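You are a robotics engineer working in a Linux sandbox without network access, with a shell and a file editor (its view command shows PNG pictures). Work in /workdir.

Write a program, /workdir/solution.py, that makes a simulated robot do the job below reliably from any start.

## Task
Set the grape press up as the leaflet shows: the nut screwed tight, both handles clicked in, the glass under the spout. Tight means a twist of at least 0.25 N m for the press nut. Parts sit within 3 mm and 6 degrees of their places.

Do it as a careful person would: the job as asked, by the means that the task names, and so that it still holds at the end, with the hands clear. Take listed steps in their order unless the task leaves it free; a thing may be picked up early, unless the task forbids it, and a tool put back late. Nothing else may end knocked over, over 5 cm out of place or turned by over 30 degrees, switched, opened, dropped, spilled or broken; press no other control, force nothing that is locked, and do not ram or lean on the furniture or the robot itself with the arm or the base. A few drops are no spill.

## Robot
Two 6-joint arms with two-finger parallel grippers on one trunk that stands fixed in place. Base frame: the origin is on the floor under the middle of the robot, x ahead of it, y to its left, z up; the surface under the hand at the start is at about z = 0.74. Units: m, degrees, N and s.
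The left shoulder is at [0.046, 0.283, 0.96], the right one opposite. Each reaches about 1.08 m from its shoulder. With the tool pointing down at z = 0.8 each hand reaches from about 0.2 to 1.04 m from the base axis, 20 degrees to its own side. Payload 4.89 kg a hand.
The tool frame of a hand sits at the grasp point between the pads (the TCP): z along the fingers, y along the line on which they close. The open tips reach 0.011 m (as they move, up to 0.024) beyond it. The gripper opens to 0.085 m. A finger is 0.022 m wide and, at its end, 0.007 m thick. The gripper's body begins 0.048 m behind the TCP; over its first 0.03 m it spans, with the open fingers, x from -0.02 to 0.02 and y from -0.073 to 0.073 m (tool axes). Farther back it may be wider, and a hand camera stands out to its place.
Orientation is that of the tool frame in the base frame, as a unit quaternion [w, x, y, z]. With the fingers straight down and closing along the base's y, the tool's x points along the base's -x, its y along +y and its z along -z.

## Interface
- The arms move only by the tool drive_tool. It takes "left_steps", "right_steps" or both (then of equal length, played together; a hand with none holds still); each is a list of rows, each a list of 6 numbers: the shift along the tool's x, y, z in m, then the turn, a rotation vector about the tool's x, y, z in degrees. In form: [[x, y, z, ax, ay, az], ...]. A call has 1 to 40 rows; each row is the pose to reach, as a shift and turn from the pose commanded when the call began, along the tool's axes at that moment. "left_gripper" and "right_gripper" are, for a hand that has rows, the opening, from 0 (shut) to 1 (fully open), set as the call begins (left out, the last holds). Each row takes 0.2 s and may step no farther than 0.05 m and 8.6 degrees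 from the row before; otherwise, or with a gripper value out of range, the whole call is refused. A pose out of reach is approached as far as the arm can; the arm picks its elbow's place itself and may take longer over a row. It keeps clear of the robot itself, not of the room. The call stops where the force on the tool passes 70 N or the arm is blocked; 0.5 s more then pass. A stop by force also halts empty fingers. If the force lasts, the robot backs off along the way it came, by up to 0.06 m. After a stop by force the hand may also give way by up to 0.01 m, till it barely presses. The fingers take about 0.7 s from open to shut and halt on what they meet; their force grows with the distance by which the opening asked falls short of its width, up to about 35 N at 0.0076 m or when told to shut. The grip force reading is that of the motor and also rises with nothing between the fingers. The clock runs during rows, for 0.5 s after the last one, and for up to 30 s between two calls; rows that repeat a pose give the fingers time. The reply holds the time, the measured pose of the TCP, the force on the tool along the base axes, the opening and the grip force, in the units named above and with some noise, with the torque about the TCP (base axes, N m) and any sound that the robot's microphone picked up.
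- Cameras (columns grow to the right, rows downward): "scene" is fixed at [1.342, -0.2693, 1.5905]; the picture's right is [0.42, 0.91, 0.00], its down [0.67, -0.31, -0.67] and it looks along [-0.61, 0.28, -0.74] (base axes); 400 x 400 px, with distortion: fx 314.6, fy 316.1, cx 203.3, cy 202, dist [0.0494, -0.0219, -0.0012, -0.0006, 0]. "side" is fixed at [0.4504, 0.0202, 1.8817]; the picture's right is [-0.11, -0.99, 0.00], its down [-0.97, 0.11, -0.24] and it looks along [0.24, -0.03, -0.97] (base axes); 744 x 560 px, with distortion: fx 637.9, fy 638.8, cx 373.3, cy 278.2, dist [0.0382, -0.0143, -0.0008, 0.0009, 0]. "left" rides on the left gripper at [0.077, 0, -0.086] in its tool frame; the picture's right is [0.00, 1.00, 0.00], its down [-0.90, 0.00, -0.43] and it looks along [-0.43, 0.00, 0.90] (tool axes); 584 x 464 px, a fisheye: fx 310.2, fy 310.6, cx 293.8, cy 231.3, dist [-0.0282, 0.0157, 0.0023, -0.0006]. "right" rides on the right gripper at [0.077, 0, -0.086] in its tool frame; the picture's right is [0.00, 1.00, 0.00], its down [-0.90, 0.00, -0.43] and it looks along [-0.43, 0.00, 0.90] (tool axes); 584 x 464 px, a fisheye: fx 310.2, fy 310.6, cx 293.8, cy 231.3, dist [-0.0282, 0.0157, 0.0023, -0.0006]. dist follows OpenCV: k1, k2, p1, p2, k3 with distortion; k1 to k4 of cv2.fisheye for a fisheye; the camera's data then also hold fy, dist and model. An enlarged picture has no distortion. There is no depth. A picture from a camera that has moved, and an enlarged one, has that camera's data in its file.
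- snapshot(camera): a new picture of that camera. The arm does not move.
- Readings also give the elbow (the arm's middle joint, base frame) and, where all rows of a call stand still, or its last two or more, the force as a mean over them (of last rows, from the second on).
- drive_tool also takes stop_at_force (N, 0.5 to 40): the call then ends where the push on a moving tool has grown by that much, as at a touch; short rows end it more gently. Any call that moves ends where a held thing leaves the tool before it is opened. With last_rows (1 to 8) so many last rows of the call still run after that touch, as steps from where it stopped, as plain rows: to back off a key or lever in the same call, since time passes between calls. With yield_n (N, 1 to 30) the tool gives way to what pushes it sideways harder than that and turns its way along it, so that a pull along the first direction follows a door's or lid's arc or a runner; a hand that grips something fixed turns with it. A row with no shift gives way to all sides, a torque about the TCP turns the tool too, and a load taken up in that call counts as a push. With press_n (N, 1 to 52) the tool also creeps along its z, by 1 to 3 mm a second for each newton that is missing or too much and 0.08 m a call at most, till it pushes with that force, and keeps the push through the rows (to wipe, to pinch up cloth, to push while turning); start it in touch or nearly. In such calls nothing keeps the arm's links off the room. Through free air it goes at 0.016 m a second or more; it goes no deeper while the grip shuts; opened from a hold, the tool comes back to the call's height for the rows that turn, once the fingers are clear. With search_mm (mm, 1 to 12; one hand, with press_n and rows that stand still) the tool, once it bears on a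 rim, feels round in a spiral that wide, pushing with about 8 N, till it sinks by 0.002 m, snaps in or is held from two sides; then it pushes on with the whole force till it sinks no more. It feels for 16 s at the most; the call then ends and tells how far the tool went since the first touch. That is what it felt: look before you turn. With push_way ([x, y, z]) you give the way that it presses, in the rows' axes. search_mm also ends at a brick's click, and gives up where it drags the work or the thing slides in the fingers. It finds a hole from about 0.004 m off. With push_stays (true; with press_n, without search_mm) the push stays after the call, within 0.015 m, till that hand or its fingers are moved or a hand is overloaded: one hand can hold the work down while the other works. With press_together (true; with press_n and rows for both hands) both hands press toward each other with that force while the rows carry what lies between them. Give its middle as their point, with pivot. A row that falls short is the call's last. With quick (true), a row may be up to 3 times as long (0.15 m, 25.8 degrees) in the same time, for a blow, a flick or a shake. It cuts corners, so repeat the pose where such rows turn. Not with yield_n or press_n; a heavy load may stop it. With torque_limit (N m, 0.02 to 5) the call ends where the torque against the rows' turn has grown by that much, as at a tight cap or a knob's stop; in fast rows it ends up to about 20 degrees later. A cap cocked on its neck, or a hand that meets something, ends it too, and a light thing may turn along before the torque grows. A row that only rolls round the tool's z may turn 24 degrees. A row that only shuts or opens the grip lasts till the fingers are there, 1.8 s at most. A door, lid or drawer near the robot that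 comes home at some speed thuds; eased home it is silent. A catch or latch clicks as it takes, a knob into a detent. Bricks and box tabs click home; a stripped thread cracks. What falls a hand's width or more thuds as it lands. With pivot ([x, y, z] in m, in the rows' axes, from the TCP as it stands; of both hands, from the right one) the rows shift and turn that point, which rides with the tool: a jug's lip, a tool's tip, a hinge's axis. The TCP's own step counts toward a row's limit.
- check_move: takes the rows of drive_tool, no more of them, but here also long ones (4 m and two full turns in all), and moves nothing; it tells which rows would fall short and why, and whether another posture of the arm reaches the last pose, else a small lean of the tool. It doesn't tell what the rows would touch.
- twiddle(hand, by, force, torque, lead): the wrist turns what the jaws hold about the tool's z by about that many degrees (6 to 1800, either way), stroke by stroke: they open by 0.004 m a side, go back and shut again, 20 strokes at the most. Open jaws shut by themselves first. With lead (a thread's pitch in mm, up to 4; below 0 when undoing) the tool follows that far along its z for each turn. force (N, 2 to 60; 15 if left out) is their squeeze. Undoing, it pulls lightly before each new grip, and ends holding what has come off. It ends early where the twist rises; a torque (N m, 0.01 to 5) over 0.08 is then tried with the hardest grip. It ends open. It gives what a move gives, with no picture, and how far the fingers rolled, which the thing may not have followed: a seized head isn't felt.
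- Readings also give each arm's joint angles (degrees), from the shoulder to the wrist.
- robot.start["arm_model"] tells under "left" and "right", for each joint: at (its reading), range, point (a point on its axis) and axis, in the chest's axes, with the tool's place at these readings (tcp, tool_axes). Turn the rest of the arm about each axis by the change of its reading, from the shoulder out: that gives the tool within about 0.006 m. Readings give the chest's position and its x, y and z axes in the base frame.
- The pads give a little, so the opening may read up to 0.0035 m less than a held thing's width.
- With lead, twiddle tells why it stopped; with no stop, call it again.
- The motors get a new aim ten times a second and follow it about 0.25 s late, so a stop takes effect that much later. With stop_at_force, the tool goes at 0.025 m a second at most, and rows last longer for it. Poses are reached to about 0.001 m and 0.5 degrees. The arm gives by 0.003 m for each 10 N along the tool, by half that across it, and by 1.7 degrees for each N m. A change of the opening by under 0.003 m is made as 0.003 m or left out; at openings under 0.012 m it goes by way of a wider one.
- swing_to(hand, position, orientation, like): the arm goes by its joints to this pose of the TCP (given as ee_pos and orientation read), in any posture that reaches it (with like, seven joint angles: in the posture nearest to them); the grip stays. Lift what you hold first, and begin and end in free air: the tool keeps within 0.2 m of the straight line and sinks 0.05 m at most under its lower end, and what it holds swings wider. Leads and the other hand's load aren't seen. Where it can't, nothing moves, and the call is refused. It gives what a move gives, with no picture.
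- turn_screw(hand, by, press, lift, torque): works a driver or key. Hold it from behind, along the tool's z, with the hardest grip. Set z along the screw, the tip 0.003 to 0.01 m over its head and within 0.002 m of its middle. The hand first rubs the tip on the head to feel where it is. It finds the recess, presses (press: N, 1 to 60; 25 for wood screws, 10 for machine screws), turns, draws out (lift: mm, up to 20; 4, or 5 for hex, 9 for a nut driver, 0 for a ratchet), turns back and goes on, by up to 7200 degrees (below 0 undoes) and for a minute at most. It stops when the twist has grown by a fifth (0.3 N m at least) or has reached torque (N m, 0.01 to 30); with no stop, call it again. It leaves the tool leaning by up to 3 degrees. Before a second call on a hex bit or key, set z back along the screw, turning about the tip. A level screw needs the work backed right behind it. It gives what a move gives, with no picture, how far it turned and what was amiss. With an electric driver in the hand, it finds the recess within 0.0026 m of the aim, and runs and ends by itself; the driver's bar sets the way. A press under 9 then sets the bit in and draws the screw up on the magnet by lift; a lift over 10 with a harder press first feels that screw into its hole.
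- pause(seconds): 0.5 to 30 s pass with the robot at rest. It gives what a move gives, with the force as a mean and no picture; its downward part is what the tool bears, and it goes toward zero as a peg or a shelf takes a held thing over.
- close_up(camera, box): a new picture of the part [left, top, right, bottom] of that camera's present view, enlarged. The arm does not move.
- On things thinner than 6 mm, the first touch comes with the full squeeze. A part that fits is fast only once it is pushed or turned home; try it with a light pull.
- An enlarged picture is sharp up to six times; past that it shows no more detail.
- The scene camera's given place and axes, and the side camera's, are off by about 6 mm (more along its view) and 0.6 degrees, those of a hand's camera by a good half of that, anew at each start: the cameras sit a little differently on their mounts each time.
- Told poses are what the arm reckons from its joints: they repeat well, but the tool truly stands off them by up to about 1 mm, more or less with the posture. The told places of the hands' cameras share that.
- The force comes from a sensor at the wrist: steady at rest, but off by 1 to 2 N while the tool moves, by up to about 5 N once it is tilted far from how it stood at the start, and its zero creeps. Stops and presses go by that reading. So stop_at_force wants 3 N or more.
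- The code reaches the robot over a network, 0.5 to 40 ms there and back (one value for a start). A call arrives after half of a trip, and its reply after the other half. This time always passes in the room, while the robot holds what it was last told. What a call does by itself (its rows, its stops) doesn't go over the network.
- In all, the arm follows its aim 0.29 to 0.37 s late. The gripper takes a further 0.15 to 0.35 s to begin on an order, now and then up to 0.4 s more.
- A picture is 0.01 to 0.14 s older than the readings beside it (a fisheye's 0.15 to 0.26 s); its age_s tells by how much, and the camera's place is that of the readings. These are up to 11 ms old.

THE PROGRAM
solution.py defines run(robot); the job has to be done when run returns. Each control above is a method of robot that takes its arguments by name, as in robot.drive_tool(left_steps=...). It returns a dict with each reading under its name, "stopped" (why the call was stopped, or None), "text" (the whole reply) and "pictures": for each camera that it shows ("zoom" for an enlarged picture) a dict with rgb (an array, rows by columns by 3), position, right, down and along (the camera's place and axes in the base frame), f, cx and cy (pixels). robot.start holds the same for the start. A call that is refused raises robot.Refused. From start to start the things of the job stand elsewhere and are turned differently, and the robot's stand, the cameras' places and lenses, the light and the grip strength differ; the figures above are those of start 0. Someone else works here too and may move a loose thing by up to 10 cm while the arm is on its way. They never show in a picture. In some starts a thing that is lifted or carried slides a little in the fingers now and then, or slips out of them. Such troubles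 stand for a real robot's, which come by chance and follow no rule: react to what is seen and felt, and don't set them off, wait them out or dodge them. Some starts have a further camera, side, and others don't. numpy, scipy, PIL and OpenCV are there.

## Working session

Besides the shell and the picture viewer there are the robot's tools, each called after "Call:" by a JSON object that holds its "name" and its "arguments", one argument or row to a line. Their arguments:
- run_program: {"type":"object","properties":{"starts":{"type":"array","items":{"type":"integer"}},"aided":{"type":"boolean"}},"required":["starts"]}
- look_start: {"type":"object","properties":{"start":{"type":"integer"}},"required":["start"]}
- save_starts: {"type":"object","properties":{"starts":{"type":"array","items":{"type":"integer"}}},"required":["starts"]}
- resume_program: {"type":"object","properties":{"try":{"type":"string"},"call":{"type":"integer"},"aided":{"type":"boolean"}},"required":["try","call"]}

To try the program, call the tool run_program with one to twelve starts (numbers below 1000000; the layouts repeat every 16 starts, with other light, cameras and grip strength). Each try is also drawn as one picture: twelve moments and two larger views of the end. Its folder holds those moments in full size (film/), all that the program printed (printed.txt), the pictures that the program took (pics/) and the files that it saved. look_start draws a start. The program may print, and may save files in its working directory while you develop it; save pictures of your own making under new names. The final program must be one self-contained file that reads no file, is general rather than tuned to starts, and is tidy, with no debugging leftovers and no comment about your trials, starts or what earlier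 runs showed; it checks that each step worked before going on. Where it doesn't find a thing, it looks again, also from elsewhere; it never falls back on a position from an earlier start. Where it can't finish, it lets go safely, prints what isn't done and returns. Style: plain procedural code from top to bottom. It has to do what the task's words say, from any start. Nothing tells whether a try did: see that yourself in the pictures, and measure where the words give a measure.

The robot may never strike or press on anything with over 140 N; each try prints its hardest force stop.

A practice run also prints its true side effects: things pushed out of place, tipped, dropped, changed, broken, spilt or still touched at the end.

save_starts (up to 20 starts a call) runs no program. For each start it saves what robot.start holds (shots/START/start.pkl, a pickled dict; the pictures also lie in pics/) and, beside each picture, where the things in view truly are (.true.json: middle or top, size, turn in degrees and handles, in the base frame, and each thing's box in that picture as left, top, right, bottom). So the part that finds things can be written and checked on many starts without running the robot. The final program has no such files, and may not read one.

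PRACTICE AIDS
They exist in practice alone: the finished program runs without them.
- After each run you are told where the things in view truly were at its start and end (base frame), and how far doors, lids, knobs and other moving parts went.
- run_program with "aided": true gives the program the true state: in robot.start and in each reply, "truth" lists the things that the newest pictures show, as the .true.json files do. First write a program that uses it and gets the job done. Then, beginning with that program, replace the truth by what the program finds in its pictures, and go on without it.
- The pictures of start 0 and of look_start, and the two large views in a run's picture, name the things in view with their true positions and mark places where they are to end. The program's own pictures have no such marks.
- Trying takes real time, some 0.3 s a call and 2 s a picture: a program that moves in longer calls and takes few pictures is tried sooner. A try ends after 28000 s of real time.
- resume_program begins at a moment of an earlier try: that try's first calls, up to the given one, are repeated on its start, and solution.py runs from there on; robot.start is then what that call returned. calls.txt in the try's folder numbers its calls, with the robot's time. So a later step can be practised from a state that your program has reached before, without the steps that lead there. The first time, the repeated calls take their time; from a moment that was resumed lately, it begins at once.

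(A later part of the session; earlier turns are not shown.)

```bash
cd /workdir && cat x_s1.py x_s2.py off.py pv.py d6.py dev.py rec.py; ls runs; cat runs/016_start0/log.txt | head -150
```

```text
def script(job):
    get_bearings(job)
    freeze(job, 'bearings')
    assemble(job)
def tr(arm):
    r = arm.job.robot.close_up(camera='scene', box=[150, 150, 250, 250])
    return [(t['name'][-5:], t['centre'], t['yaw'], t['tilt']) for t in r['truth'] if t['name'] in ('press nut', 'grape press') or 'handle' in t['name'] and t['centre'][2] > 0.9]

def screw(arm, seat, goal):
    nut, job, grip = arm.held, arm.job, NUT_KIND.grips[0]
    settle(arm, goal, seat.slack)
    for k in range(14):
        nut.pose = on_spindle(job, nut.pose)
        arm.held = None
        drive(arm, [arm.aim] * 2, grip.width + 0.01)
        tools = [nut.pose @ alike @ grip.pose for alike in NUT_KIND.alike]
        tool = min(tools, key=lambda tool: abs(posture(arm, tool).roll + 75))
        clear = raised(arm.aim, 0.024)
        glide(arm, straight(arm.aim, clear, 0.012) + [clear] + sweep(arm, clear, raised(tool, 0.024)) + [raised(tool, 0.024)])
        feel(arm, tool, 6, 0.004)
        zero = reading(arm, "torque")[2]
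        drive(arm, [arm.aim] * 4, 0)
        arm.held, arm.grasp = nut, inverse(arm.aim) @ nut.pose
        print("regrip", arm.opening, round(posture(arm, arm.aim).roll), reading(arm, "wrist_force"), reading(arm, "torque"))
        z = arm.aim[2, 3]
        turned, stopped = twist(arm, 160, 8 if nut.pose[2, 3] > TABLE_HEIGHT + 0.2065 else 2.5, press_n=3, torque_limit=0.15)
        print("stroke", round(turned), round((arm.aim[2, 3] - z) * 1000, 1), round((nut.pose[2, 3] - TABLE_HEIGHT) * 1000, 1), reading(arm, "torque"), reading(arm, "wrist_force"), round(posture(arm, arm.aim).roll))
        if stopped:
            print(tr(arm))
            for _ in range(24):
                twist(arm, 1.0, 1.1)
                print("fine", round(heading(tool_pose(job.reply, arm.name)[:3, 0]), 2), round(heading(arm.aim[:3, 0]), 2), reading(arm, "torque"), reading(arm, "wrist_force"), tr(arm))
                if reading(arm, "torque")[2] - zero > 0.7:
                    break
            return

def click(arm, seat, goal):
    settle(arm, goal, seat.slack)
    part = arm.held
    let_go(arm, 0.03)
    print('let go', tr(arm))
    top = arm.job.press.pose @ seat.pose @ shift(z=0.026 + tip_reach(0))
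    part.pose = arm.job.press.pose @ seat.pose
    tool = rolled(arm, top[:3, 3], -UP, posture(arm, arm.aim).roll)
    travel(arm, raised(tool, 0.02), 0)
    feel(arm, raised(tool, -0.003), 3, 0.001)
    print('touch', (arm.aim - tool)[:3, 3] * 1000, reading(arm, "wrist_force"))
    for force in (4, 8, 12, 16, 20, 25, 30):
        drive(arm, [arm.aim] * 4, press_n=force)
        print("push", force, ((arm.aim - tool)[:3, 3] * 1000).round(1), reading(arm, "wrist_force"), reading(arm, "torque"))
    glide(arm, straight(arm.aim, raised(tool, 0.02), 0.005))
    feel(arm, raised(tool, -0.003), 3, 0.001)
    print('touch', (arm.aim - tool)[:3, 3] * 1000, reading(arm, "wrist_force"), tr(arm))

def script(job):
    fill(job, make_seat(NUT_KIND, (0, 0, 213), 0, [(0, 0, 40), (0, 0, 18)], screw, 4))
    freeze(job, "nut")
    nut = mounted(job, NUT_KIND)[0]
    for side in BOTH:
        fill(job, make_seat(HANDLE_KIND, apply(nut, (0.048 * side, 0, 0.036)) / MM, 0, [(0, 0, 45), (0, 0, 19)], click, 9))
    freeze(job, "handles")
    fill(job, make_seat(GLASS_KIND, (133, 0, 14), 0, [(20, 0, 40), (12, 0, 4)], slide))
    print(DEV.last_truth)
    for arm in job.arms:
        park(arm)
import sys,pickle,time,glob
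for f in sorted(glob.glob('/workdir/src/*.py')): exec(compile(open(f).read(),f,'exec'))
exec(open('/workdir/x_dev.py').read().replace("open('log.txt', 'w')","sys.stdout"))
def state(run,label): return thaw(Record(start=None),pickle.load(open(f'/workdir/runs/{run}/states.pkl','rb'))[label])
"""pv.py run pic... : pictures of a run with the program's belief (just after the picture) drawn in"""
from dev import *
np.set_printoptions(suppress=True,linewidth=200)
KINDS={k.name:k for k in (PRESS_KIND, LEAFLET_KIND, BOARD_KIND) + SEARCH_ORDER}
def pics(run): return pickle.load(open(f'/workdir/runs/{run}/pics.pkl','rb'))
def view(p):
    v=make_view(dict(rgb=cv2.imdecode(p['jpg'],1),right=p['camera'][:3,0],down=p['camera'][:3,1],along=p['camera'][:3,2],position=p['camera'][:3,3],f=p['f'],cx=p['centre'][0],cy=p['centre'][1]))
    v.tool=p['tool'];v.screens=apply(v.tool,gripper(round(p['opening']/MM)).screens);v.p=p
    return v
if __name__=='__main__':
    P=pics(sys.argv[1]);ims=[]
    args=[a for a in sys.argv[2:] if a[0]!='+'];raw='+raw' in sys.argv
    for i in map(int,args):
        v=view(P[i]);things=P[min(i+1,len(P)-1) if '+next' in sys.argv else i]['things']
        ims.append(overlay(v,[] if raw else [(FINE_PRESS if n=='press' else KINDS[n].model,pose) for n,pose in things if n not in('parts board',)],label=str(i),count=500))
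    n=len(ims);mont(ims,'v/a.png',2 if n<=4 else 3 if n<=9 else 4,1 if n<=4 else 0.7 if n<=9 else 0.5)
"""all candidates of every kind on the recorded surveys"""
from rec import *
import scipy.linalg
cal=pickle.load(open('cal.pkl','rb'))
def truths(V):
    T={}
    for v in V:
        for t in v.truth: T[t['name'],tuple(t['centre'])]=t
    return list(T.values())
def measures(views, model, pose, count=300, slack=1.3):
    M,D,n=[],[],0
    for view in views:
        points, directions = edge_points(view, model, pose, count)
        if len(points) > 5:
            _, _, offsets, strength = edge_search(view, pose, points, directions, 5)
            M.append((strength * np.exp(-0.5 * (offsets / slack) ** 2)).max(1));D.append(directions);n+=1
    if not n: return 0,0,0,0
    M,D=np.concatenate(M),np.concatenate(D)
    acr=np.eye(3)-D[:,:,None]*D[:,None]
    w=scipy.linalg.eigh((M[:,None,None]*acr).sum(0),acr.sum(0)+3*np.eye(3),eigvals_only=True)[0]
    return M.mean(),w,len(M),n
NAMES={'half round board':'half','thrust plate':'plate','nut':'nut','notched block':'block','handle':'handle','glass':'glass',"grate's holder":'grate','grate':'XX','stand':'YY'}
if __name__=='__main__':
  for s in map(int,sys.argv[1:]):
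    t0=time.time();V=load(s,cal,names=['survey']);T=truths(V);print('==',s,end=' ')
    job=Record(press=Record(kind=PRESS_KIND,model=PRESS,pose=cal[s,'left'][1]));job.things=[job.press]
    for k in (LEAFLET_KIND,BOARD_KIND): find_large(job,V,k)
    print([round(t.support,2) for t in job.things[1:]],end='')
    volume = edge_volume(V, *search_box(V), 0.002, busy_patterns(job), 0.16)
    for kind in SEARCH_ORDER[:-1]:
        floors = [TABLE_HEIGHT + BOARD_HEIGHT] + [TABLE_HEIGHT] * bool(kind.grips)
        fits=[best_fit(V,kind,m,0.004) for m in best_matches(volume,kind,floors,8+4*kind.count)]
        tt=[t for t in T if NAMES[kind.name] in t['name']];out=[];hit={}
        for rank,f in enumerate(fits):
            c=centre_of(f);d=[np.linalg.norm((c-t['centre'])[:2]) for t in tt];m=measures(views_of(V,f.model,f.pose),f.model,f.pose)
            good=d and min(d)<0.004
            near=d and min(d)<0.03
            low=(apply(f.pose,f.model.corners)[:,2].min()-0.74)*1000
            txt='#%d %.2f/%.2f n%d v%d z%.0f'%(rank,*m,low)
            if good or kind is STAND_KIND and m[0]>0.5:
                k=int(np.argmin(d)) if d else rank
                if k not in hit or hit[k][0]<m[0]: hit[k]=(m[0],txt+(' tilt %.0f/%d'%(angle_between(f.pose[:3,2],UP),tt[k]['tilt']) if d and abs(angle_between(f.pose[:3,2],UP)-tt[k]['tilt'])>8 else ''),f)
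            elif not near and not any(overlap(f,o) for o in job.things): out.append((m[1],txt+' @%d,%d'%tuple(c[:2]*1000)))
        for h in hit.values(): erase(volume,h[2]);job.things.append(h[2])
        print(' ',kind.name[-5:],' '.join(h[1].split()[0]+'=%.2f'%h[2].support+(h[1][h[1].index(' tilt'):] if 'tilt' in h[1] else '') for h in hit.values()),'MISS %s'%[t['centre'] for k,t in enumerate(tt) if k not in hit] if len(hit)<len(tt) else '','GHOST '+max(out)[1] if out and max(out)[0]>0.4 else '',end=';')
    print('%.0f s'%(time.time()-t0),flush=True)
import glob,pickle,sys,time
for f in sorted(glob.glob('/workdir/src/*.py')): exec(compile(open(f).read(),f,'exec'))
from mont import mont
def overlay(view,items,flip=True,label='',count=900,scale=1):
    im=cv2.cvtColor(np.clip(view.rgb,0,255).astype(np.uint8),cv2.COLOR_RGB2BGR)
    if scale!=1: im=cv2.resize(im,None,fx=scale,fy=scale,interpolation=cv2.INTER_CUBIC if scale>1 else cv2.INTER_AREA)
    cols=[(0,255,0),(255,0,0),(255,0,255),(255,255,0),(0,0,255),(0,255,255)]
    for k,(m,pose) in enumerate(items):
        try: pts,d=edge_points(view,m,pose,count)
        except Exception as e: continue
        for u in (project(view,apply(pose,pts))+0.5)*scale-0.5:
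            x,y=int(round(u[0])),int(round(u[1])); im[y:y+1,x:x+1]=cols[k%6]
            if scale>=1: im[y:y+2,x:x+2]=cols[k%6]
    if flip: im=im[::-1,::-1].copy()
    cv2.putText(im,label,(5,20),0,0.6,(0,255,0),2)
    return im
def show(pose): return '%s yaw %.2f tilt %.2f'%(np.round(pose[:3,3]*1000,1),heading(pose[:3,0]),angle_between(pose[:3,2],UP))
from dev import *
np.set_printoptions(suppress=True,linewidth=200)
def load(s,cal=None,names=None):
    P=pickle.load(open(glob.glob(f'/workdir/runs/0[01][09]_start{s}/pics.pkl')[0],'rb'));V=[]
    for p in P:
        if names and p['name'] not in names: continue
        v=make_view(p);v.name=p['name'];v.hand=p['hand'];v.truth=p['truth'];v.mount=p['mount']
        v.tool=frame(p['tool'][:3,3],v.camera[:3,:3]@v.mount[:3,:3].T);v.camera=v.tool@v.mount
        if cal: v.camera=v.camera@cal[s,v.hand][0]
        v.screens=apply(v.tool,gripper(85).screens);V.append(v)
    return V
def true_press(v):
    t=[t for t in v.truth if t['name']=='grape press'][0]
    return frame([*t['centre'][:2],0.74],turn((0,0,t['yaw'])))@shift(-0.035)
K=[1e3,1e3,1e3,57.3,57.3,57.3]
002_start0
003_start0
004_start0
005_start0
006_start0
007_start0
008_start0
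008_start6
009_start0
009_start1
009_start2
009_start3
009_start4
009_start5
009_start6
009_start7
010_start10
010_start11
010_start12
010_start13
010_start14
010_start15
010_start8
010_start9
011_start0
011_start1
011_start2
011_start6
012_start0
013_start0
014_start0
015_start0
016_start0
016_start1
016_start2
016_start3
017_start0
018_start0
   (pic 0 call 4 t=10) 
   (pic 1 call 6 t=13) 
   (pic 2 call 8 t=15) 
   (pic 3 call 10 t=17) 
   (pic 4 call 12 t=19) 
   (pic 5 call 14 t=22) 
   (pic 6 call 16 t=24) 
   (pic 7 call 19 t=29) 
   (pic 8 call 21 t=31) 
   (pic 9 call 23 t=33) 
   (pic 10 call 25 t=35) 
   (pic 11 call 27 t=37) 
   (pic 12 call 29 t=39) 
   (pic 13 call 32 t=49) 
   (pic 14 call 34 t=53) 
   (pic 15 call 36 t=56) 
   (pic 16 call 38 t=59) 
   (pic 17 call 40 t=62) 
   (pic 18 call 42 t=67) 
   (pic 19 call 44 t=72) 
   (pic 20 call 46 t=76) 
calibration left [0.63 0.68 0.64 0.61 0.67 0.67 0.68]
   (pic 21 call 49 t=85) 
   (pic 22 call 51 t=89) 
   (pic 23 call 53 t=92) 
   (pic 24 call 55 t=95) 
   (pic 25 call 57 t=98) 
   (pic 26 call 59 t=101) 
   (pic 27 call 61 t=106) 
   (pic 28 call 63 t=112) 
calibration right [0.61 0.66 0.59 0.63 0.59 0.67 0.63]
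found half round board [ 605.9 -234.1  746.7] yaw -40.3 tilt 9.2 0.76
found half round board [643.6 260.2 751.7] yaw 95.9 tilt 13.3 0.75
found thrust plate [638.1 380.1 750.9] yaw -0.4 tilt 16.9 0.68
found nut [ 858.1 -390.5  751.4] yaw 7.2 tilt 0.8 0.7
found stand [875.3 307.9 751.4] yaw -0.4 tilt 0.0 0.77
found stand [805.1 357.7 751.4] yaw -0.9 tilt 0.0 0.75
found notched block [ 761.5 -248.9  761. ] yaw 66.1 tilt 0.9 0.81
found notched block [818.5 331.7 761.6] yaw 7.3 tilt 7.0 0.8
found notched block [ 910.  -161.7  758.5] yaw 131.7 tilt 2.6 0.79
found notched block [440.2 454.7 749.6] yaw -1.1 tilt 16.1 0.77
found grate's holder [ 780.9 -352.2  750.8] yaw 90.3 tilt 0.0 0.7
found handle [880.  230.7 760.4] yaw -37.6 tilt 89.6 0.81
found handle [920.3 284.  754.2] yaw -84.9 tilt 84.0 0.6
found glass [ 630.1 -375.6  749.2] yaw 5.4 tilt 25.0 0.58
== STATE bearings call 64 t 116.3
   (pic 29 call 66 t=142) 
   (pic 30 call 68 t=148) 
examined grate [ 780.3 -352.2  752.5] yaw 88.8 tilt 0.7 [0.56 0.56]
plan 0.34 0.0 [[1.0, -0.0, 0.0, 0.0], [-0.0, -1.0, 0.0, 0.0], [0.0, -0.0, -1.0, 0.048]]
   (pic 31 call 71 t=156) 
before taking [ 780.  -351.9  752.2] yaw 89.8 tilt 0.7 0.5
grip 0.0179 34.5 [ 0.1 -0.4  1.1]
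   (pic 32 call 77 t=170) TRUE held off (tool axes) [0.7 0.4 1.1] tilt 1 (thought 0)
in hand [-0.2  0.2 -0.1 -0.1  0.2  0.5] 0.72 [-2.2 -0.   2.1  0.3 -2.7  0.5] 0.81
   (pic 33 call 78 t=170) TRUE held off (tool axes) [0.9 0.3 1.2] tilt 1 (thought 0)
press [ 0.3  0.2 -0.   0.  -0.   0.2] 0.65
   (pic 34 call 80 t=172) TRUE held off (tool axes) [0.6 0.5 0.2] tilt 1 (thought 0)
in hand [-0.1  0.1 -0.  -0.1 -0.1 -0.1] 0.68 [-2.1 -0.1  2.3  0.2 -2.8 -0.1] 0.79
   (pic 35 call 81 t=172) TRUE held off (tool axes) [0.6 0.4 0.2] tilt 1 (thought 0)
press [-0.   0.   0.   0.  -0.  -0.1] 0.55
   [83 drive_tool: stopped in row 27 (right hand): the force on the tool changed by as much as was asked | []]
touch 0.2 [-0.1  0.   0.7]
   (pic 36 call 87 t=184) 
   (pic 37 call 89 t=191) 
examined grate [608.7  -8.  819.5] yaw 177.1 tilt 2.4 [0.59 0.45]
MOUNTED grate [92.9  0.2 79.4] yaw 0.0 tilt 2.4
   (pic 38 call 91 t=194) 
   (pic 39 call 93 t=198) 
examined half round board [ 605.6 -233.9  746.7] yaw -40.6 tilt 11.2 [0.74 0.8 ]
plan -2.01 1.85 [[0.966, -0.0, -0.259, 0.025], [0.0, -1.0, 0.0, 0.027], [-0.259, -0.0, -0.966, 0.041]]
   (pic 40 call 95 t=204) 
before taking [ 605.4 -233.8  746.6] yaw -40.5 tilt 10.9 0.84
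grip 0.0179 35.1 [-0.4  0.6  0.4]
   (pic 41 call 101 t=219) TRUE held off (tool axes) [-0.1  0.4  0.7] tilt 1 (thought 0)
in hand [-0.   0.4 -0.   0.1 -0.3 -0.2] 0.72 [-2.   0.1  2.4  0.1 -2.5  0.4] 0.75
   (pic 42 call 102 t=219) TRUE held off (tool axes) [-0.  -0.   0.8] tilt 1 (thought 0)
press [-0.6 -0.1 -0.1  0.  -0.  -0.1] 0.74
   (pic 43 call 104 t=222) TRUE held off (tool axes) [ 0.3 -0.7  0.6] tilt 1 (thought 0)
in hand [-0.  -0.   0.   0.1 -0.2 -0.3] 0.78 [-0.6 -0.   1.   0.1 -1.4  0. ] 0.77
   (pic 44 call 105 t=222) TRUE held off (tool axes) [ 0.4 -0.7  0.7] tilt 1 (thought 0)
press [ 0.5  0.1 -0.  -0.  -0.   0. ] 0.74
   [107 drive_tool: stopped in row 25 (right hand): the force on the tool changed by as much as was asked | []]
touch 0.7 [-0.1 -0.1  0.7]
   (pic 45 call 111 t=236) 
   (pic 46 call 113 t=240) 
examined half round board [701.1 -13.3 869.2] yaw 176.8 tilt 1.5 [0.79 0.75]
MOUNTED half round board [  0.2   0.8 129.2] yaw -0.2 tilt 1.5
   (pic 47 call 116 t=247) 
   (pic 48 call 118 t=251) 
examined half round board [643.7 260.9 752.6] yaw 95.9 tilt 13.7 [0.74 0.65]
plan -1.95 1.85 [[-0.966, 0.0, 0.259, -0.025], [0.0, 1.0, 0.0, 0.027], [-0.259, 0.0, -0.966, 0.041]]
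   (pic 49 call 121 t=259) 
before taking [643.3 260.9 752.9] yaw 95.5 tilt 14.1 0.82
grip 0.0179 34.8 [ 0.2 -1.2  0.7]
   (pic 50 call 127 t=271) TRUE held off (tool axes) [-0.6  0.4  0.2] tilt 1 (thought 0)
in hand [-0.   0.2  0.   0.1  0.4  0.6] 0.82 [-0.5  0.2  1.  -0.1  0.3  0.6] 0.82
   (pic 51 call 128 t=271) TRUE held off (tool axes) [-0.2  0.2  0.1] tilt 1 (thought 0)
press [-0.3 -0.4  0.2 -0.1  0.  -0.3] 0.75
   (pic 52 call 130 t=274) TRUE held off (tool axes) [ 0.2 -0.1  0.9] tilt 1 (thought 0)
in hand [ 0.   0.1  0.  -0.   0.1 -0. ] 0.82 [-0.4  0.1  0.8 -0.2 -0.1 -0. ] 0.83
   (pic 53 call 131 t=274) TRUE held off (tool axes) [ 0.2 -0.2  0.9] tilt 1 (thought 0)
press [ 0.1 -0.   0.1 -0.   0.   0.1] 0.75
   [133 drive_tool: stopped in row 26 (left hand): the force on the tool changed by as much as was asked | []]
touch 0.8 [ 0.  -0.2  0.2]
   (pic 54 call 137 t=288) 
   (pic 55 call 139 t=292) 
examined half round board [700.8 -12.7 870.2] yaw -2.4 tilt 0.8 [0.75 0.76]
MOUNTED half round board [  0.4   0.1 129.9] yaw -179.2 tilt 1.0
   (pic 56 call 142 t=300) 
   (pic 57 call 144 t=304) 
examined notched block [ 761.2 -249.1  761.3] yaw 66.0 tilt 0.5 [0.85 0.77]
plan -2.36 2.5 [[1.0, -0.0, 0.0, 0.03], [-0.0, -1.0, 0.0, 0.0], [0.0, -0.0, -1.0, 0.024]]
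   (pic 58 call 146 t=307) 
before taking [ 761.2 -249.   761.2] yaw -114.0 tilt 1.1 0.9
grip 0.0179 34.7 [ 0.3 -1.1  0. ]
   (pic 59 call 152 t=320) TRUE held off (tool axes) [0.2 0.3 0.6] tilt 1 (thought 0)
in hand [-0.   0.  -0.  -0.1 -0.2 -0.1] 0.75 [-0.4  0.1 -0.2 -0.2  0.3 -0. ] 0.8
   (pic 60 call 153 t=320) TRUE held off (tool axes) [0.2 0.3 0.6] tilt 1 (thought 0)
press [-0.2  0.3 -0.2  0.1  0.   0.1] 0.67
   (pic 61 call 155 t=322) TRUE held off (tool axes) [-0.3 -0.2 -0.2] tilt 1 (thought 0)
in hand [ 0.  0.  0. -0.  0. -0.] 0.74 [-0.9  0.1  0.4 -0.1  0.3  0.1] 0.83
   (pic 62 call 156 t=322) TRUE held off (tool axes) [-0.3 -0.2 -0.2] tilt 1 (thought 0)
press [ 0.1 -0.1 -0.   0.1 -0.  -0. ] 0.71
   [158 drive_tool: stopped in row 14 (right hand): the force on the tool changed by as much as was asked | []]
touch 0.8 [-0.1 -0.4  0. ]
   (pic 63 call 162 t=333) 
   (pic 64 call 164 t=337) 
examined notched block [674.8 -11.7 902.2] yaw -92.9 tilt 0.3 [0.87 0.74]
MOUNTED notched block [ 26.3   0.4 162.1] yaw 90.2 tilt 0.3
   (pic 65 call 166 t=341) 
   (pic 66 call 168 t=344) 
examined notched block [ 908.3 -163.1  760.9] yaw 131.0 tilt 1.0 [0.83 0.81]
plan -2.39 2.5 [[1.0, -0.0, 0.0, 0.03], [-0.0, -1.0, 0.0, 0.0], [0.0, -0.0, -1.0, 0.024]]
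   (pic 67 call 170 t=349) 
before taking [ 908.4 -163.3  761. ] yaw 130.9 tilt 0.7 0.93
grip 0.0179 35.0 [-0.4 -0.1  0.3]
   (pic 68 call 176 t=362) TRUE held off (tool axes) [1.1 0.  1.2] tilt 2 (thought 0)
in hand [-0.1 -0.  -0.   0.   0.4  0.1] 0.7 [-0.4 -0.2 -0.3  0.1 -0.3  0.3] 0.72
   (pic 69 call 177 t=362) TRUE held off (tool axes) [1.2 0.  1.2] tilt 2 (thought 0)
press [-0.2  0.4  0.1  0.1  0.   0.1] 0.71
   (pic 70 call 179 t=365) TRUE held off (tool axes) [ 0.9 -0.1  1. ] tilt 1 (thought 0)
in hand [-0.  -0.   0.   0.   0.1 -0. ] 0.68 [ 0.3  0.1  1.4  0.   1.7 -0.2] 0.8
   (pic 71 call 180 t=365) TRUE held off (tool axes) [ 0.6 -0.2 -0.4] tilt 1 (thought 2)
press [ 0.   0.1 -0.2  0.1 -0.   0. ] 0.73
   [182 drive_tool: stopped in row 15 (right hand): the force on the tool changed by as much as was asked | []]
touch 1.0 [-0.7  0.3  0.5]
   (pic 72 call 186 t=376) 
   (pic 73 call 188 t=381) 
examined notched block [727.9 -15.1 902.6] yaw -93.1 tilt 1.0 [0.86 0.71]
```

View /workdir/start0/pics/000_side.png

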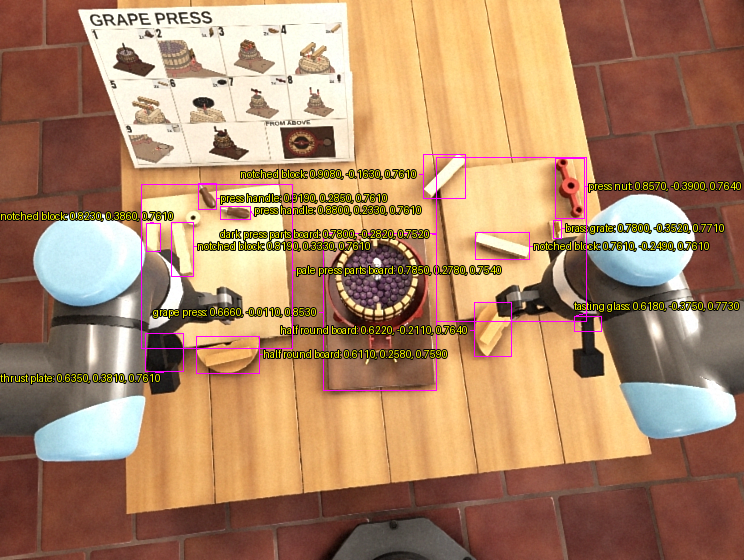

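```bash
cd /workdir && grep -v "(pic" runs/016_start0/log.txt | sed -n '95,260p' | cut -c1-200 | grep -v "^stroke\|^regrip\|in hand\|^press \["; echo ----; grep -v "(pic" runs/018_start0/log.txt | cut -c1-220 | grep -v "in hand\|^press \[" | head -70
```

```text
SETBACK no loose notched block is to be seen
found notched block [365.9 379.1 752.7] yaw 90.1 tilt 19.3 0.82
examined notched block [364.5 374.7 753.5] yaw 88.2 tilt 39.9 [0.21 0.03]
found notched block [475.7 144.4 751.9] yaw -1.0 tilt 17.7 0.57
examined notched block [476.4 143.7 756.2] yaw -0.1 tilt 14.8 [0.45 0.25]
found notched block [322.9 236.5 756. ] yaw 89.6 tilt 85.0 0.52
examined notched block [321.3 235.8 757.9] yaw 92.2 tilt 70.6 [0.41 0.1 ]
SETBACK no loose notched block is to be seen
found notched block [358.2   7.9 747.2] yaw 89.8 tilt 1.0 0.67
examined notched block [359.5   6.  747. ] yaw 89.8 tilt 73.6 [0.59 0.41]
SETBACK there is no way to hold the notched block
examined notched block [359.5   4.8 747.4] yaw 89.7 tilt 16.2 [0.25 0.65]
found notched block [823.5 384.6 761.6] yaw -0.1 tilt 4.2 0.81
examined notched block [823.4 385.5 761.3] yaw 0.1 tilt 1.4 [0.89 0.76]
plan -2.51 2.5 [[-1.0, 0.0, 0.0, 0.03], [0.0, 1.0, 0.0, 0.0], [0.0, 0.0, -1.0, 0.024]]
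before taking [823.3 385.8 761.5] yaw -0.0 tilt 1.5 0.91
grip 0.0179 34.3 [-0.1 -1.2  0.8]
   [367 drive_tool: stopped in row 15 (left hand): the force on the tool changed by as much as was asked | []]
touch 2.2 [-0.1 -0.5  0.9]
examined notched block [703.5  13.8 915.3] yaw -3.0 tilt 2.3 [0.83 0.7 ]
MOUNTED notched block [ -0.7 -26.4 175.2] yaw -179.7 tilt 2.4
examined thrust plate [637.6 380.7 752.1] yaw 2.5 tilt 16.8 [0.63 0.66]
plan 0.52 0.0 [[-1.0, 0.0, 0.0, 0.0], [0.0, 1.0, 0.0, 0.0], [0.0, 0.0, -1.0, 0.033]]
before taking [637.8 380.7 752.2] yaw 2.2 tilt 16.7 0.69
grip 0.032 34.3 [-1.  -2.1  0. ]
   [392 drive_tool: stopped in row 11 (left hand): the force on the tool changed by as much as was asked | []]
touch 1.2 [-0.3 -1.3 -1.3]
examined thrust plate [701.3 -13.7 924.3] yaw -26.6 tilt 0.1 [0.61 0.67]
MOUNTED thrust plate [  0.1   0.7 184.1] yaw 156.6 tilt 0.3
== STATE plate call 398 t 721.5
examined nut [ 857.1 -390.   752.9] yaw 7.1 tilt 0.6 [0.8  0.72]
plan 0.47 0.0 [[1.0, -0.0, 0.0, 0.0], [-0.0, -1.0, 0.0, 0.0], [0.0, -0.0, -1.0, 0.03]]
before taking [ 857.2 -390.1  752.8] yaw -172.9 tilt 0.5 0.82
grip 0.0304 34.6 [-0.3  0.8  0.7]
   [418 drive_tool: stopped in row 19 (right hand): the force on the tool changed by as much as was asked | []]
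touch 1.3 [-0.2  0.3 -2.4]
   [520 drive_tool: stopped in row 8 (right hand): the torque grew by the amount asked | []]
   [521 drive_tool: stopped in row 3 (right hand): the torque grew by the amount asked | []]
fine 0.7 [ 0.09 -0.14 -0.15] [ 0.2  0.  -0.2]
   [522 drive_tool: stopped in row 3 (right hand): the torque grew by the amount asked | []]
fine 0.5 [-0.01  0.03 -0.24] [0.7 0.2 0.3]
   [523 drive_tool: stopped in row 3 (right hand): the torque grew by the amount asked | []]
fine 0.6 [-0.11  0.19 -0.13] [0.1 0.1 0.6]
   [524 drive_tool: stopped in row 3 (right hand): the torque grew by the amount asked | []]
fine 0.5 [-0.03  0.03 -0.21] [0.2 0.3 0.7]
examined nut [700.9 -12.9 944.3] yaw 138.0 tilt 0.1 [0.75 0.8 ]
MOUNTED nut [ -0.    0.2 203.9] yaw -38.9 tilt 0.0
== STATE nut call 530 t 1060.5
examined handle [879.6 231.9 761.9] yaw 162.3 tilt 90.1 [0.8  0.79]
plan 0.05 0.2 [[0.5, -0.0, -0.866, 0.02], [0.0, -1.0, 0.0, 0.0], [-0.866, -0.0, -0.5, 0.018]]
before taking [879.6 231.4 761.5] yaw -16.2 tilt 89.9 0.9
grip 0.0187 34.6 [ 0.3 -3.4  1.3]
   [549 drive_tool: stopped in row 22 (left hand): the force on the tool changed by as much as was asked | []]
touch 1.1 [-0.4 -0.3  2.3]
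push 12 0.8 [-0.5 -0.1 12.6] [ 0.05 -0.13  0.17]
   [551 drive_tool:  | ['heard: snap']]
push 22 -2.3 [ 1.2 -1.  19.5] [ 0.1  -0.23  0.16]
push 32 -18.5 [-1.9  0.8 17.3] [ 0.14 -0.15  0.27]
False [-1.4  0.6 12.7] -18.6
examined handle [665.9  19.7 958.3] yaw 163.0 tilt 10.9 [0.2  0.16]
MOUNTED handle [ 38.4 -30.6 221.3] yaw -14.9 tilt 1.0
examined handle [917.8 284.  761.9] yaw -63.9 tilt 90.0 [0.89 0.9 ]
plan -0.53 0.2 [[0.5, -0.0, -0.866, 0.02], [0.0, -1.0, 0.0, 0.0], [-0.866, -0.0, -0.5, 0.018]]
before taking [917.3 283.7 762.3] yaw 100.2 tilt 89.4 0.92
grip 0.0187 34.9 [ 0.1 -1.7  0.1]
   [577 drive_tool: stopped in row 23 (left hand): the force on the tool changed by as much as was asked | []]
touch 1.2 [ 0.1 -0.8  2. ]
push 12 1.1 [-0.9 -0.5 12.1] [0.16 0.07 0.23]
   [579 drive_tool:  | ['heard: snap']]
push 22 -2.7 [ 0.5  0.1 18.5] [ 0.03 -0.22  0.1 ]
push 32 -14.2 [ 1.4 -0.4 24.8] [ 0.03 -0.32  0.16]
False [ 0.7 -0.5 19.4] -14.3
   [584 drive_tool:  | ['heard: pop']]
examined handle [739.2 -50.1 964.9] yaw 158.9 tilt 2.6 [0.12 0.27]
MOUNTED handle [-36.9  30.3 225.5] yaw -15.1 tilt 1.5
examined glass [ 630.  -375.1  749.8] yaw -7.5 tilt 25.2 [0.45 0.43]
found glass [ 629.9 -375.2  749.1] yaw 6.4 tilt 24.7 0.62
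examined glass [ 629.9 -375.1  750. ] yaw 4.5 tilt 25.2 [0.47 0.42]
found glass [ 629.9 -375.2  749.1] yaw 6.9 tilt 24.9 0.63
examined glass [ 629.9 -374.9  749.9] yaw 4.6 tilt 25.2 [0.48 0.41]
found glass [ 630.  -375.2  749. ] yaw 7.5 tilt 24.8 0.62
SETBACK no loose glass is to be seen
examined glass [ 630.  -374.9  749.9] yaw 4.9 tilt 25.2 [0.48 0.4 ]
found glass [ 629.9 -375.3  749.2] yaw 7.5 tilt 24.8 0.63
examined glass [ 630.  -375.1  749.9] yaw 6.5 tilt 25.2 [0.48 0.43]
plan 0.48 0.0 [[1.0, -0.0, 0.0, 0.0], [-0.0, -1.0, 0.0, 0.0], [0.0, -0.0, -1.0, 0.051]]
before taking [ 630.3 -375.1  749.9] yaw 161.8 tilt 26.0 0.57
grip 0.0534 34.9 [ 0.6  0.  -0.4]
   [656 drive_tool: stopped in row 3 (right hand): the force on the tool changed by as much as was asked | []]
down [144.6  -0.2  17.4] yaw -0.0 tilt 0.3
slid [129.6   0.3  18.1] yaw -0.0 tilt 0.2 [-0.4 -0.1 -0.2]
examined glass [571.9  -3.8 758.6] yaw 177.2 tilt 0.7 [0.49 0.47]
----
examined nut [ 857.1 -390.1  752.4] yaw 7.1 tilt 0.6 [0.8  0.72]
plan 0.47 0.0 [[-1.0, 0.0, 0.0, 0.0], [0.0, 1.0, 0.0, 0.0], [0.0, 0.0, -1.0, 0.03]]
before taking [ 857.1 -390.   752.4] yaw 7.1 tilt 0.4 0.82
grip 0.0304 35.2 [-0.3  0.3  0.8]
   [418 drive_tool: stopped in row 18 (right hand): the force on the tool changed by as much as was asked | []]
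touch 0.8 [ 0.2  0.1 -2.2]
regrip 0.0304 -155 [0.1 2.2 0.4] [-0.05 -0.01  0.01]
stroke 160 -0.6 213.7 [-0.01  0.02  0.06] [0.6 0.8 3.1] 5
regrip 0.0304 5 [0.1 1.6 0.6] [-0.03  0.05  0.04]
stroke 160 -0.9 212.8 [ 0.19 -0.01  0.06] [0.7 3.  2.8] 165
regrip 0.0304 -15 [-0.5  1.2 -0.8] [0.03 0.09 0.02]
stroke 160 -1.1 211.6 [-0.01 -0.01  0.07] [1.3 3.7 1.9] 145
regrip 0.0304 -35 [-1.1  1.   0. ] [-0.02  0.01  0.  ]
stroke 160 -1.1 210.6 [-0.04  0.02  0.06] [0.4 0.6 2.4] 125
regrip 0.0304 -55 [-2.3 -0.4 -0.3] [-0.03 -0.06  0.03]
stroke 160 -0.9 209.7 [-0.03 -0.02  0.05] [1.6 3.2 1.9] 105
regrip 0.0304 -75 [-0.9  0.2 -0.5] [-0.03 -0.01  0.01]
stroke 160 -1.2 208.5 [0.04 0.01 0.05] [ 0.6 -0.2  2.3] 85
regrip 0.0304 -95 [0.9 0.7 0.2] [ 0.   -0.08  0.  ]
stroke 160 -1.1 207.4 [ 0.   -0.04  0.06] [0.4 0.4 2.4] 65
regrip 0.0304 -115 [1.2 1.4 0.3] [ 0.02 -0.03 -0.01]
stroke 160 -0.9 206.5 [ 0.04 -0.05  0.06] [-2.7  0.9  2.6] 45
regrip 0.0304 -135 [-0.1  0.2 -0.3] [ 0.02 -0.08  0.01]
stroke 160 -1.2 205.3 [-0.05  0.08  0.06] [0.8 0.6 3.1] 25
regrip 0.0304 -155 [-0.2 -0.8 -0.3] [-0.02 -0.02  0.  ]
stroke 160 -0.9 204.4 [-0.03 -0.01  0.07] [-0.1 -0.7  2.4] 5
regrip 0.0304 5 [-0.1  0.7  2. ] [ 0.07 -0.03 -0.01]
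stroke 160 -1.3 203.2 [-0.04 -0.14 -0.03] [ 0.6 -0.6  2.1] 165
regrip 0.0304 -14 [-0.5  1.2 -0.1] [0.01 0.09 0.05]
stroke 160 -1.1 202.1 [-0.12 -0.08  0.06] [ 3.  -0.9  2.6] 145
regrip 0.0304 -35 [-0.5 -0.3 -0.5] [ 0.17 -0.1   0.01]
stroke 160 -1.2 200.9 [ 0.06 -0.17  0.03] [ 0.5 -0.4  2.2] 126
regrip 0.0304 -55 [-1.  -0.1  0.2] [-0.06 -0.08  0.01]
   [505 drive_tool: stopped in row 9 (right hand): the torque grew by the amount asked | []]
stroke 119 -0.9 200.0 [ 0.02  0.04 -0.23] [1. 0. 1.] 64
[('press', [0.666, -0.011, 0.853], 177.0, 0), ('s nut', [0.701, -0.013, 0.956], 138.0, 0)]
fine 138.06 137.31 [-0.14  0.23  0.2 ] [ 0.2 -0.1  1.3] [('press', [0.666, -0.011, 0.853], 177.0, 0), ('s nut', [0.701, -0.013, 0.956], 138.0, 0)]
fine 136.93 136.46 [-0.07  0.03  0.31] [ 0.5  0.2 -0.3] [('press', [0.666, -0.011, 0.853], 177.0, 0), ('s nut', [0.701, -0.013, 0.956], 137.0, 0)]
fine 135.8 135.55 [-0.14  0.14  0.29] [0.  0.  0.1] [('press', [0.666, -0.011, 0.853], 177.0, 0), ('s nut', [0.701, -0.013, 0.956], 136.0, 0)]
fine 134.97 134.65 [-0.11  0.17  0.3 ] [-0.3 -0.3  0.6] [('press', [0.666, -0.011, 0.853], 177.0, 0), ('s nut', [0.701, -0.013, 0.956], 136.0, 0)]
fine 133.99 133.74 [ 0.09 -0.19  0.33] [-0.6 -0.3 -0.4] [('press', [0.666, -0.011, 0.853], 177.0, 0), ('s nut', [0.701, -0.013, 0.956], 135.0, 0)]
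fine 132.97 132.8 [-0.08  0.08  0.34] [-0.5 -0.2  0.2] [('press', [0.666, -0.011, 0.853], 177.0, 0), ('s nut', [0.701, -0.013, 0.956], 134.0, 0)]
fine 131.99 131.85 [ 0.02 -0.08  0.35] [ 0.9  0.2 -0.2] [('press', [0.666, -0.011, 0.853], 177.0, 0), ('s nut', [0.701, -0.013, 0.956], 133.0, 0)]
fine 131.07 130.9 [-0.09  0.18  0.34] [ 0.6  0.1 -0.1] [('press', [0.666, -0.011, 0.853], 177.0, 0), ('s nut', [0.701, -0.013, 0.956], 132.0, 0)]
fine 130.1 129.95 [-0.08  0.03  0.36] [ 0.6  0.2 -0.1] [('press', [0.666, -0.011, 0.853], 177.0, 0), ('s nut', [0.701, -0.013, 0.956], 131.0, 0)]
fine 129.18 129.01 [-0.05  0.25  0.37] [ 0.3 -0.1  0.2] [('press', [0.666, -0.011, 0.853], 177.0, 0), ('s nut', [0.701, -0.013, 0.956], 130.0, 0)]
fine 128.05 128.02 [0.04 0.24 0.38] [-0.6 -1.1  1.1] [('press', [0.666, -0.011, 0.853], 177.0, 0), ('s nut', [0.701, -0.013, 0.956], 130.0, 0)]
fine 127.28 127.08 [ 0.06 -0.09  0.42] [-0.7 -0.8  0.5] [('press', [0.666, -0.011, 0.853], 177.0, 0), ('s nut', [0.701, -0.013, 0.956], 129.0, 0)]
fine 126.25 126.13 [-0.01  0.14  0.44] [ 0.9 -0.2  0.3] [('press', [0.666, -0.011, 0.853], 177.0, 0), ('s nut', [0.701, -0.013, 0.956], 128.0, 0)]
fine 125.23 125.15 [-0.07  0.17  0.47] [ 0.6 -0.2  0.3] [('press', [0.666, -0.011, 0.853], 177.0, 0), ('s nut', [0.701, -0.013, 0.956], 127.0, 0)]
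fine 124.21 124.17 [-0.05  0.15  0.46] [-0.6 -0.6  1. ] [('press', [0.666, -0.011, 0.853], 177.0, 0), ('s nut', [0.701, -0.013, 0.956], 126.0, 0)]
fine 123.28 123.19 [ 0.01 -0.11  0.49] [ 0.7  0.1 -0.4] [('press', [0.666, -0.011, 0.853], 177.0, 0), ('s nut', [0.701, -0.013, 0.956], 125.0, 0)]
fine 122.36 122.24 [-0.05  0.15  0.52] [ 0.8 -0.1 -0.1] [('press', [0.666, -0.011, 0.853], 177.0, 0), ('s nut', [0.701, -0.013, 0.956], 125.0, 0)]
fine 121.18 121.22 [ 0.03 -0.05  0.54] [-0.8 -0.6  0.3] [('press', [0.666, -0.011, 0.853], 177.0, 0), ('s nut', [0.701, -0.013, 0.956], 124.0, 0)]
fine 120.41 120.27 [0.05 0.08 0.56] [-0.9 -0.9  0.8] [('press', [0.666, -0.011, 0.853], 177.0, 0), ('s nut', [0.701, -0.013, 0.956], 124.0, 0)]
fine 119.07 119.22 [ 0.15 -0.21  0.48] [-0.3 -0.7 -0.5] [('press', [0.666, -0.011, 0.853], 177.0, 0), ('s nut', [0.701, -0.013, 0.956], 123.0, 0)]
fine 118.41 118.27 [ 0.1  -0.19  0.47] [ 0.2 -0.2 -0.6] [('press', [0.666, -0.011, 0.853], 177.0, 0), ('s nut', [0.701, -0.013, 0.956], 123.0, 0)]
fine 117.07 117.22 [0.   0.1  0.42] [ 2.4  2.7 -0.2] [('press', [0.666, -0.011, 0.853], 177.0, 0), ('s nut', [0.701, -0.013, 0.956], 123.0, 0)]
fine 116.4 116.26 [0.03 0.1  0.43] [ 2.8  2.2 -0.7] [('press', [0.666, -0.011, 0.853], 177.0, 0), ('s nut', [0.701, -0.013, 0.956], 123.0, 0)]
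fine 115.32 115.28 [ 0.03 -0.03  0.48] [ 0.3 -0.3 -0.5] [('press', [0.666, -0.011, 0.853], 177.0, 0), ('s nut', [0.701, -0.013, 0.956], 123.0, 0)]
examined nut [701.1 -12.7 944.1] yaw -57.3 tilt 0.1 [0.71 0.7 ]
MOUNTED nut [  0.1  -0.  203.6] yaw 125.7 tilt 0.1
== STATE nut call 560 t 1082.8
examined handle [879.8 231.9 761.8] yaw 161.5 tilt 90.0 [0.84 0.79]
plan 0.15 0.2 [[0.5, -0.0, -0.866, 0.02], [0.0, -1.0, 0.0, 0.0], [-0.866, -0.0, -0.5, 0.018]]
before taking [879.6 231.4 761.7] yaw -15.0 tilt 89.8 0.85
grip 0.0187 34.7 [-0.1 -3.5  0.7]
   [579 drive_tool: stopped in row 22 (left hand): the force on the tool changed by as much as was asked | []]
touch 1.1 [-0.3 -0.3  2. ]
let go [('press', [0.666, -0.011, 0.853], 177.0, 0), ('s nut', [0.701, -0.013, 0.956], 123.0, 0), ('andle', [0.727, -0.053, 0.98], 167.0, 0)]
```

```bash
cd /workdir && ls runs/016_start0 runs/016_start0/film | head -40; cat runs/016_start0/printed.txt | tail -20; cat lst.py; for s in 1 6 11 13; do echo == $s; python lst.py $s; done
```

```text
runs/016_start0:
calls.txt
film
film.png
log.txt
pics
pics.pkl
printed.txt
solution.py
states.pkl

runs/016_start0/film:
00_0s.png
01_39s.png
02_89s.png
03_153s.png
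04_219s.png
05_304s.png
06_428s.png
07_598s.png
08_836s.png
09_977s.png
10_1152s.png
11_1295s.png
import json,glob,pickle,sys
for s in map(int,sys.argv[1:]):
    d=pickle.load(open(f'shots/{s}/start.pkl','rb'))
    print('== start',s,list(d['pictures'].keys()),d['left_ee_pos'],d['right_ee_pos'],d['chest position'])
    seen={}
    for f in sorted(glob.glob(f'shots/{s}/pics/*.true.json')):
        for t in json.load(open(f))['things']:
            seen[(t['name'],tuple(t['centre']))]=t
    for k in sorted(seen):
        t=seen[k];print('  %-24s'%t['name'],t['centre'],t['size'],'yaw',t['yaw'],'tilt',t['tilt'],t['foot_top_z'], {a:b for a,b in t.items() if a not in('name','centre','size','yaw','tilt','foot_top_z','box')} or '')
== 1
== start 1 ['scene', 'right', 'left', 'side'] [0.6137, 0.2208, 1.0557] [0.6374, -0.2459, 1.0537] [-0.0, 0.0, 0.9602]
  brass grate              [0.737, -0.401, 0.771] [0.004, 0.028, 0.038] yaw -96.0 tilt 0 [0.752, 0.79] 
  dark press parts board   [0.743, -0.332, 0.752] [0.26, 0.29, 0.024] yaw -96.0 tilt 0 [0.74, 0.764] 
  grape press              [0.657, -0.058, 0.853] [0.27, 0.19, 0.226] yaw -178.0 tilt 0 [0.74, 0.965] 
  half round board         [0.544, -0.263, 0.754] [0.113, 0.052, 0.028] yaw 128.0 tilt 0 [0.74, 0.768] 
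  half round board         [0.625, 0.206, 0.766] [0.113, 0.052, 0.028] yaw -103.0 tilt 0 [0.752, 0.78] 
  notched block            [0.681, -0.272, 0.761] [0.096, 0.018, 0.018] yaw -118.0 tilt 0 [0.752, 0.77] 
  notched block            [0.705, 0.177, 0.761] [0.096, 0.018, 0.018] yaw -90.0 tilt 0 [0.752, 0.77] 
  notched block            [0.809, 0.186, 0.761] [0.096, 0.018, 0.018] yaw 38.0 tilt 0 [0.752, 0.77] 
  notched block            [0.854, -0.267, 0.761] [0.096, 0.018, 0.018] yaw -133.0 tilt 0 [0.752, 0.77] 
  pale press parts board   [0.73, 0.232, 0.754] [0.26, 0.29, 0.028] yaw -90.0 tilt 0 [0.74, 0.768] 
  press handle             [0.796, 0.301, 0.761] [0.019, 0.019, 0.054] yaw -136.0 tilt 90 [0.751, 0.772] 
  press handle             [0.883, 0.3, 0.756] [0.019, 0.019, 0.054] yaw -11.0 tilt 110 [0.737, 0.775] 
  press nut                [0.825, -0.417, 0.764] [0.115, 0.03, 0.024] yaw 2.0 tilt 0 [0.752, 0.776] 
  tasting glass            [0.652, -0.393, 0.778] [0.054, 0.054, 0.052] yaw -96.0 tilt 0 [0.752, 0.804] 
  thrust plate             [0.656, 0.339, 0.762] [0.08, 0.08, 0.02] yaw 142.0 tilt 0 [0.752, 0.772] 
== 6
== start 6 ['scene', 'right', 'left', 'side'] [0.588, 0.3804, 1.0895] [0.6577, -0.2303, 1.0573] [-0.0, -0.0001, 0.9601]
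  brass grate              [0.737, -0.262, 0.771] [0.004, 0.028, 0.038] yaw -90.0 tilt 0 [0.752, 0.79] 
  dark press parts board   [0.737, -0.192, 0.752] [0.26, 0.29, 0.024] yaw -90.0 tilt 0 [0.74, 0.764] 
  grape press              [0.73, 0.1, 0.853] [0.27, 0.19, 0.226] yaw -90.0 tilt 0 [0.74, 0.965] 
  half round board         [0.607, -0.129, 0.766] [0.113, 0.052, 0.028] yaw -147.0 tilt 0 [0.752, 0.78] 
  half round board         [0.621, 0.336, 0.766] [0.113, 0.052, 0.028] yaw -91.0 tilt 0 [0.752, 0.78] 
  notched block            [0.707, -0.18, 0.761] [0.096, 0.018, 0.018] yaw 75.0 tilt 0 [0.752, 0.77] 
  notched block            [0.816, 0.47, 0.761] [0.096, 0.018, 0.018] yaw 145.0 tilt 0 [0.752, 0.77] 
  notched block            [0.854, -0.109, 0.761] [0.096, 0.018, 0.018] yaw 131.0 tilt 0 [0.752, 0.77] 
  notched block            [0.885, 0.295, 0.749] [0.096, 0.018, 0.018] yaw -101.0 tilt 90 [0.74, 0.758] 
  pale press parts board   [0.721, 0.392, 0.754] [0.26, 0.29, 0.028] yaw -91.0 tilt 0 [0.74, 0.768] 
  press handle             [0.795, 0.37, 0.761] [0.019, 0.019, 0.054] yaw 89.0 tilt 90 [0.751, 0.772] 
  press handle             [0.822, 0.318, 0.761] [0.019, 0.019, 0.054] yaw 76.0 tilt 90 [0.751, 0.772] 
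  press nut                [0.9, -0.243, 0.758] [0.115, 0.03, 0.024] yaw -68.0 tilt 24 [0.733, 0.782] 
  tasting glass            [0.603, -0.26, 0.778] [0.054, 0.054, 0.052] yaw 37.0 tilt 0 [0.752, 0.804] 
  thrust plate             [0.619, 0.469, 0.762] [0.08, 0.08, 0.02] yaw -115.0 tilt 0 [0.752, 0.772] 
== 11
== start 11 ['scene', 'right', 'left', 'side'] [0.5606, 0.2557, 1.1178] [0.5472, -0.1222, 1.0463] [-0.0, -0.0001, 0.9601]
  brass grate              [0.62, -0.301, 0.771] [0.004, 0.028, 0.038] yaw -94.0 tilt 0 [0.752, 0.79] 
  dark press parts board   [0.624, -0.231, 0.752] [0.26, 0.29, 0.024] yaw -94.0 tilt 0 [0.74, 0.764] 
  grape press              [0.582, 0.043, 0.853] [0.27, 0.19, 0.226] yaw -2.0 tilt 0 [0.74, 0.965] 
  half round board         [0.435, -0.226, 0.754] [0.113, 0.052, 0.028] yaw -149.0 tilt 0 [0.74, 0.768] 
  half round board         [0.478, 0.305, 0.766] [0.113, 0.052, 0.028] yaw 10.0 tilt 0 [0.752, 0.78] 
  notched block            [0.64, 0.458, 0.761] [0.096, 0.018, 0.018] yaw -50.0 tilt 0 [0.752, 0.77] 
  notched block            [0.653, -0.18, 0.761] [0.096, 0.018, 0.018] yaw -9.0 tilt 0 [0.752, 0.77] 
  notched block            [0.683, 0.239, 0.761] [0.096, 0.018, 0.018] yaw 155.0 tilt 0 [0.752, 0.77] 
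  notched block            [0.782, -0.182, 0.759] [0.096, 0.018, 0.018] yaw 15.0 tilt 12 [0.74, 0.778] 
  pale press parts board   [0.609, 0.352, 0.754] [0.26, 0.29, 0.028] yaw -91.0 tilt 0 [0.74, 0.768] 
  press handle             [0.604, 0.364, 0.761] [0.019, 0.019, 0.054] yaw 124.0 tilt 90 [0.751, 0.772] 
  press handle             [0.765, 0.449, 0.756] [0.019, 0.019, 0.054] yaw 60.0 tilt 109 [0.734, 0.777] 
  press nut                [0.747, -0.317, 0.764] [0.115, 0.03, 0.024] yaw 85.0 tilt 0 [0.752, 0.776] 
  tasting glass            [0.502, -0.348, 0.778] [0.054, 0.054, 0.052] yaw 110.0 tilt 0 [0.752, 0.804] 
  thrust plate             [0.5, 0.471, 0.762] [0.08, 0.08, 0.02] yaw 125.0 tilt 0 [0.752, 0.772] 
== 13
== start 13 ['scene', 'right', 'left', 'side'] [0.6099, 0.3584, 1.0708] [0.6051, -0.1518, 1.1061] [-0.0, 0.0, 0.9601]
  brass grate              [0.63, -0.252, 0.771] [0.004, 0.028, 0.038] yaw -90.0 tilt 0 [0.752, 0.79] 
  dark press parts board   [0.63, -0.182, 0.752] [0.26, 0.29, 0.024] yaw -90.0 tilt 0 [0.74, 0.764] 
  grape press              [0.63, 0.1, 0.853] [0.27, 0.19, 0.226] yaw -90.0 tilt 0 [0.74, 0.965] 
  half round board         [0.447, 0.265, 0.76] [0.113, 0.052, 0.028] yaw 103.0 tilt 14 [0.736, 0.783] 
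  half round board         [0.492, -0.092, 0.766] [0.113, 0.052, 0.028] yaw 89.0 tilt 0 [0.752, 0.78] 
  notched block            [0.668, 0.343, 0.761] [0.096, 0.018, 0.018] yaw -18.0 tilt 0 [0.752, 0.77] 
  notched block            [0.708, -0.138, 0.761] [0.096, 0.018, 0.018] yaw 158.0 tilt 0 [0.752, 0.77] 
  notched block            [0.77, -0.047, 0.76] [0.096, 0.018, 0.018] yaw -121.0 tilt 14 [0.74, 0.78] 
  notched block            [0.792, 0.302, 0.749] [0.096, 0.018, 0.018] yaw 97.0 tilt 90 [0.74, 0.758] 
  pale press parts board   [0.613, 0.394, 0.754] [0.26, 0.29, 0.028] yaw -88.0 tilt 0 [0.74, 0.768] 
  press handle             [0.578, 0.43, 0.761] [0.019, 0.019, 0.054] yaw -178.0 tilt 90 [0.752, 0.771] 
  press handle             [0.646, 0.438, 0.761] [0.019, 0.019, 0.054] yaw 161.0 tilt 90 [0.752, 0.771] 
  press leaflet            [0.928, 0.303, 0.873] [0.42, 0.193, 0.265] yaw -93.0 tilt 0 [0.74, 1.005] 
  press nut                [0.75, -0.237, 0.764] [0.115, 0.03, 0.024] yaw -177.0 tilt 0 [0.752, 0.776] 
  tasting glass            [0.458, -0.246, 0.766] [0.054, 0.054, 0.052] yaw -109.0 tilt 0 [0.74, 0.792] 
  thrust plate             [0.446, 0.494, 0.758] [0.08, 0.08, 0.02] yaw 6.0 tilt 12 [0.739, 0.777] 
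```

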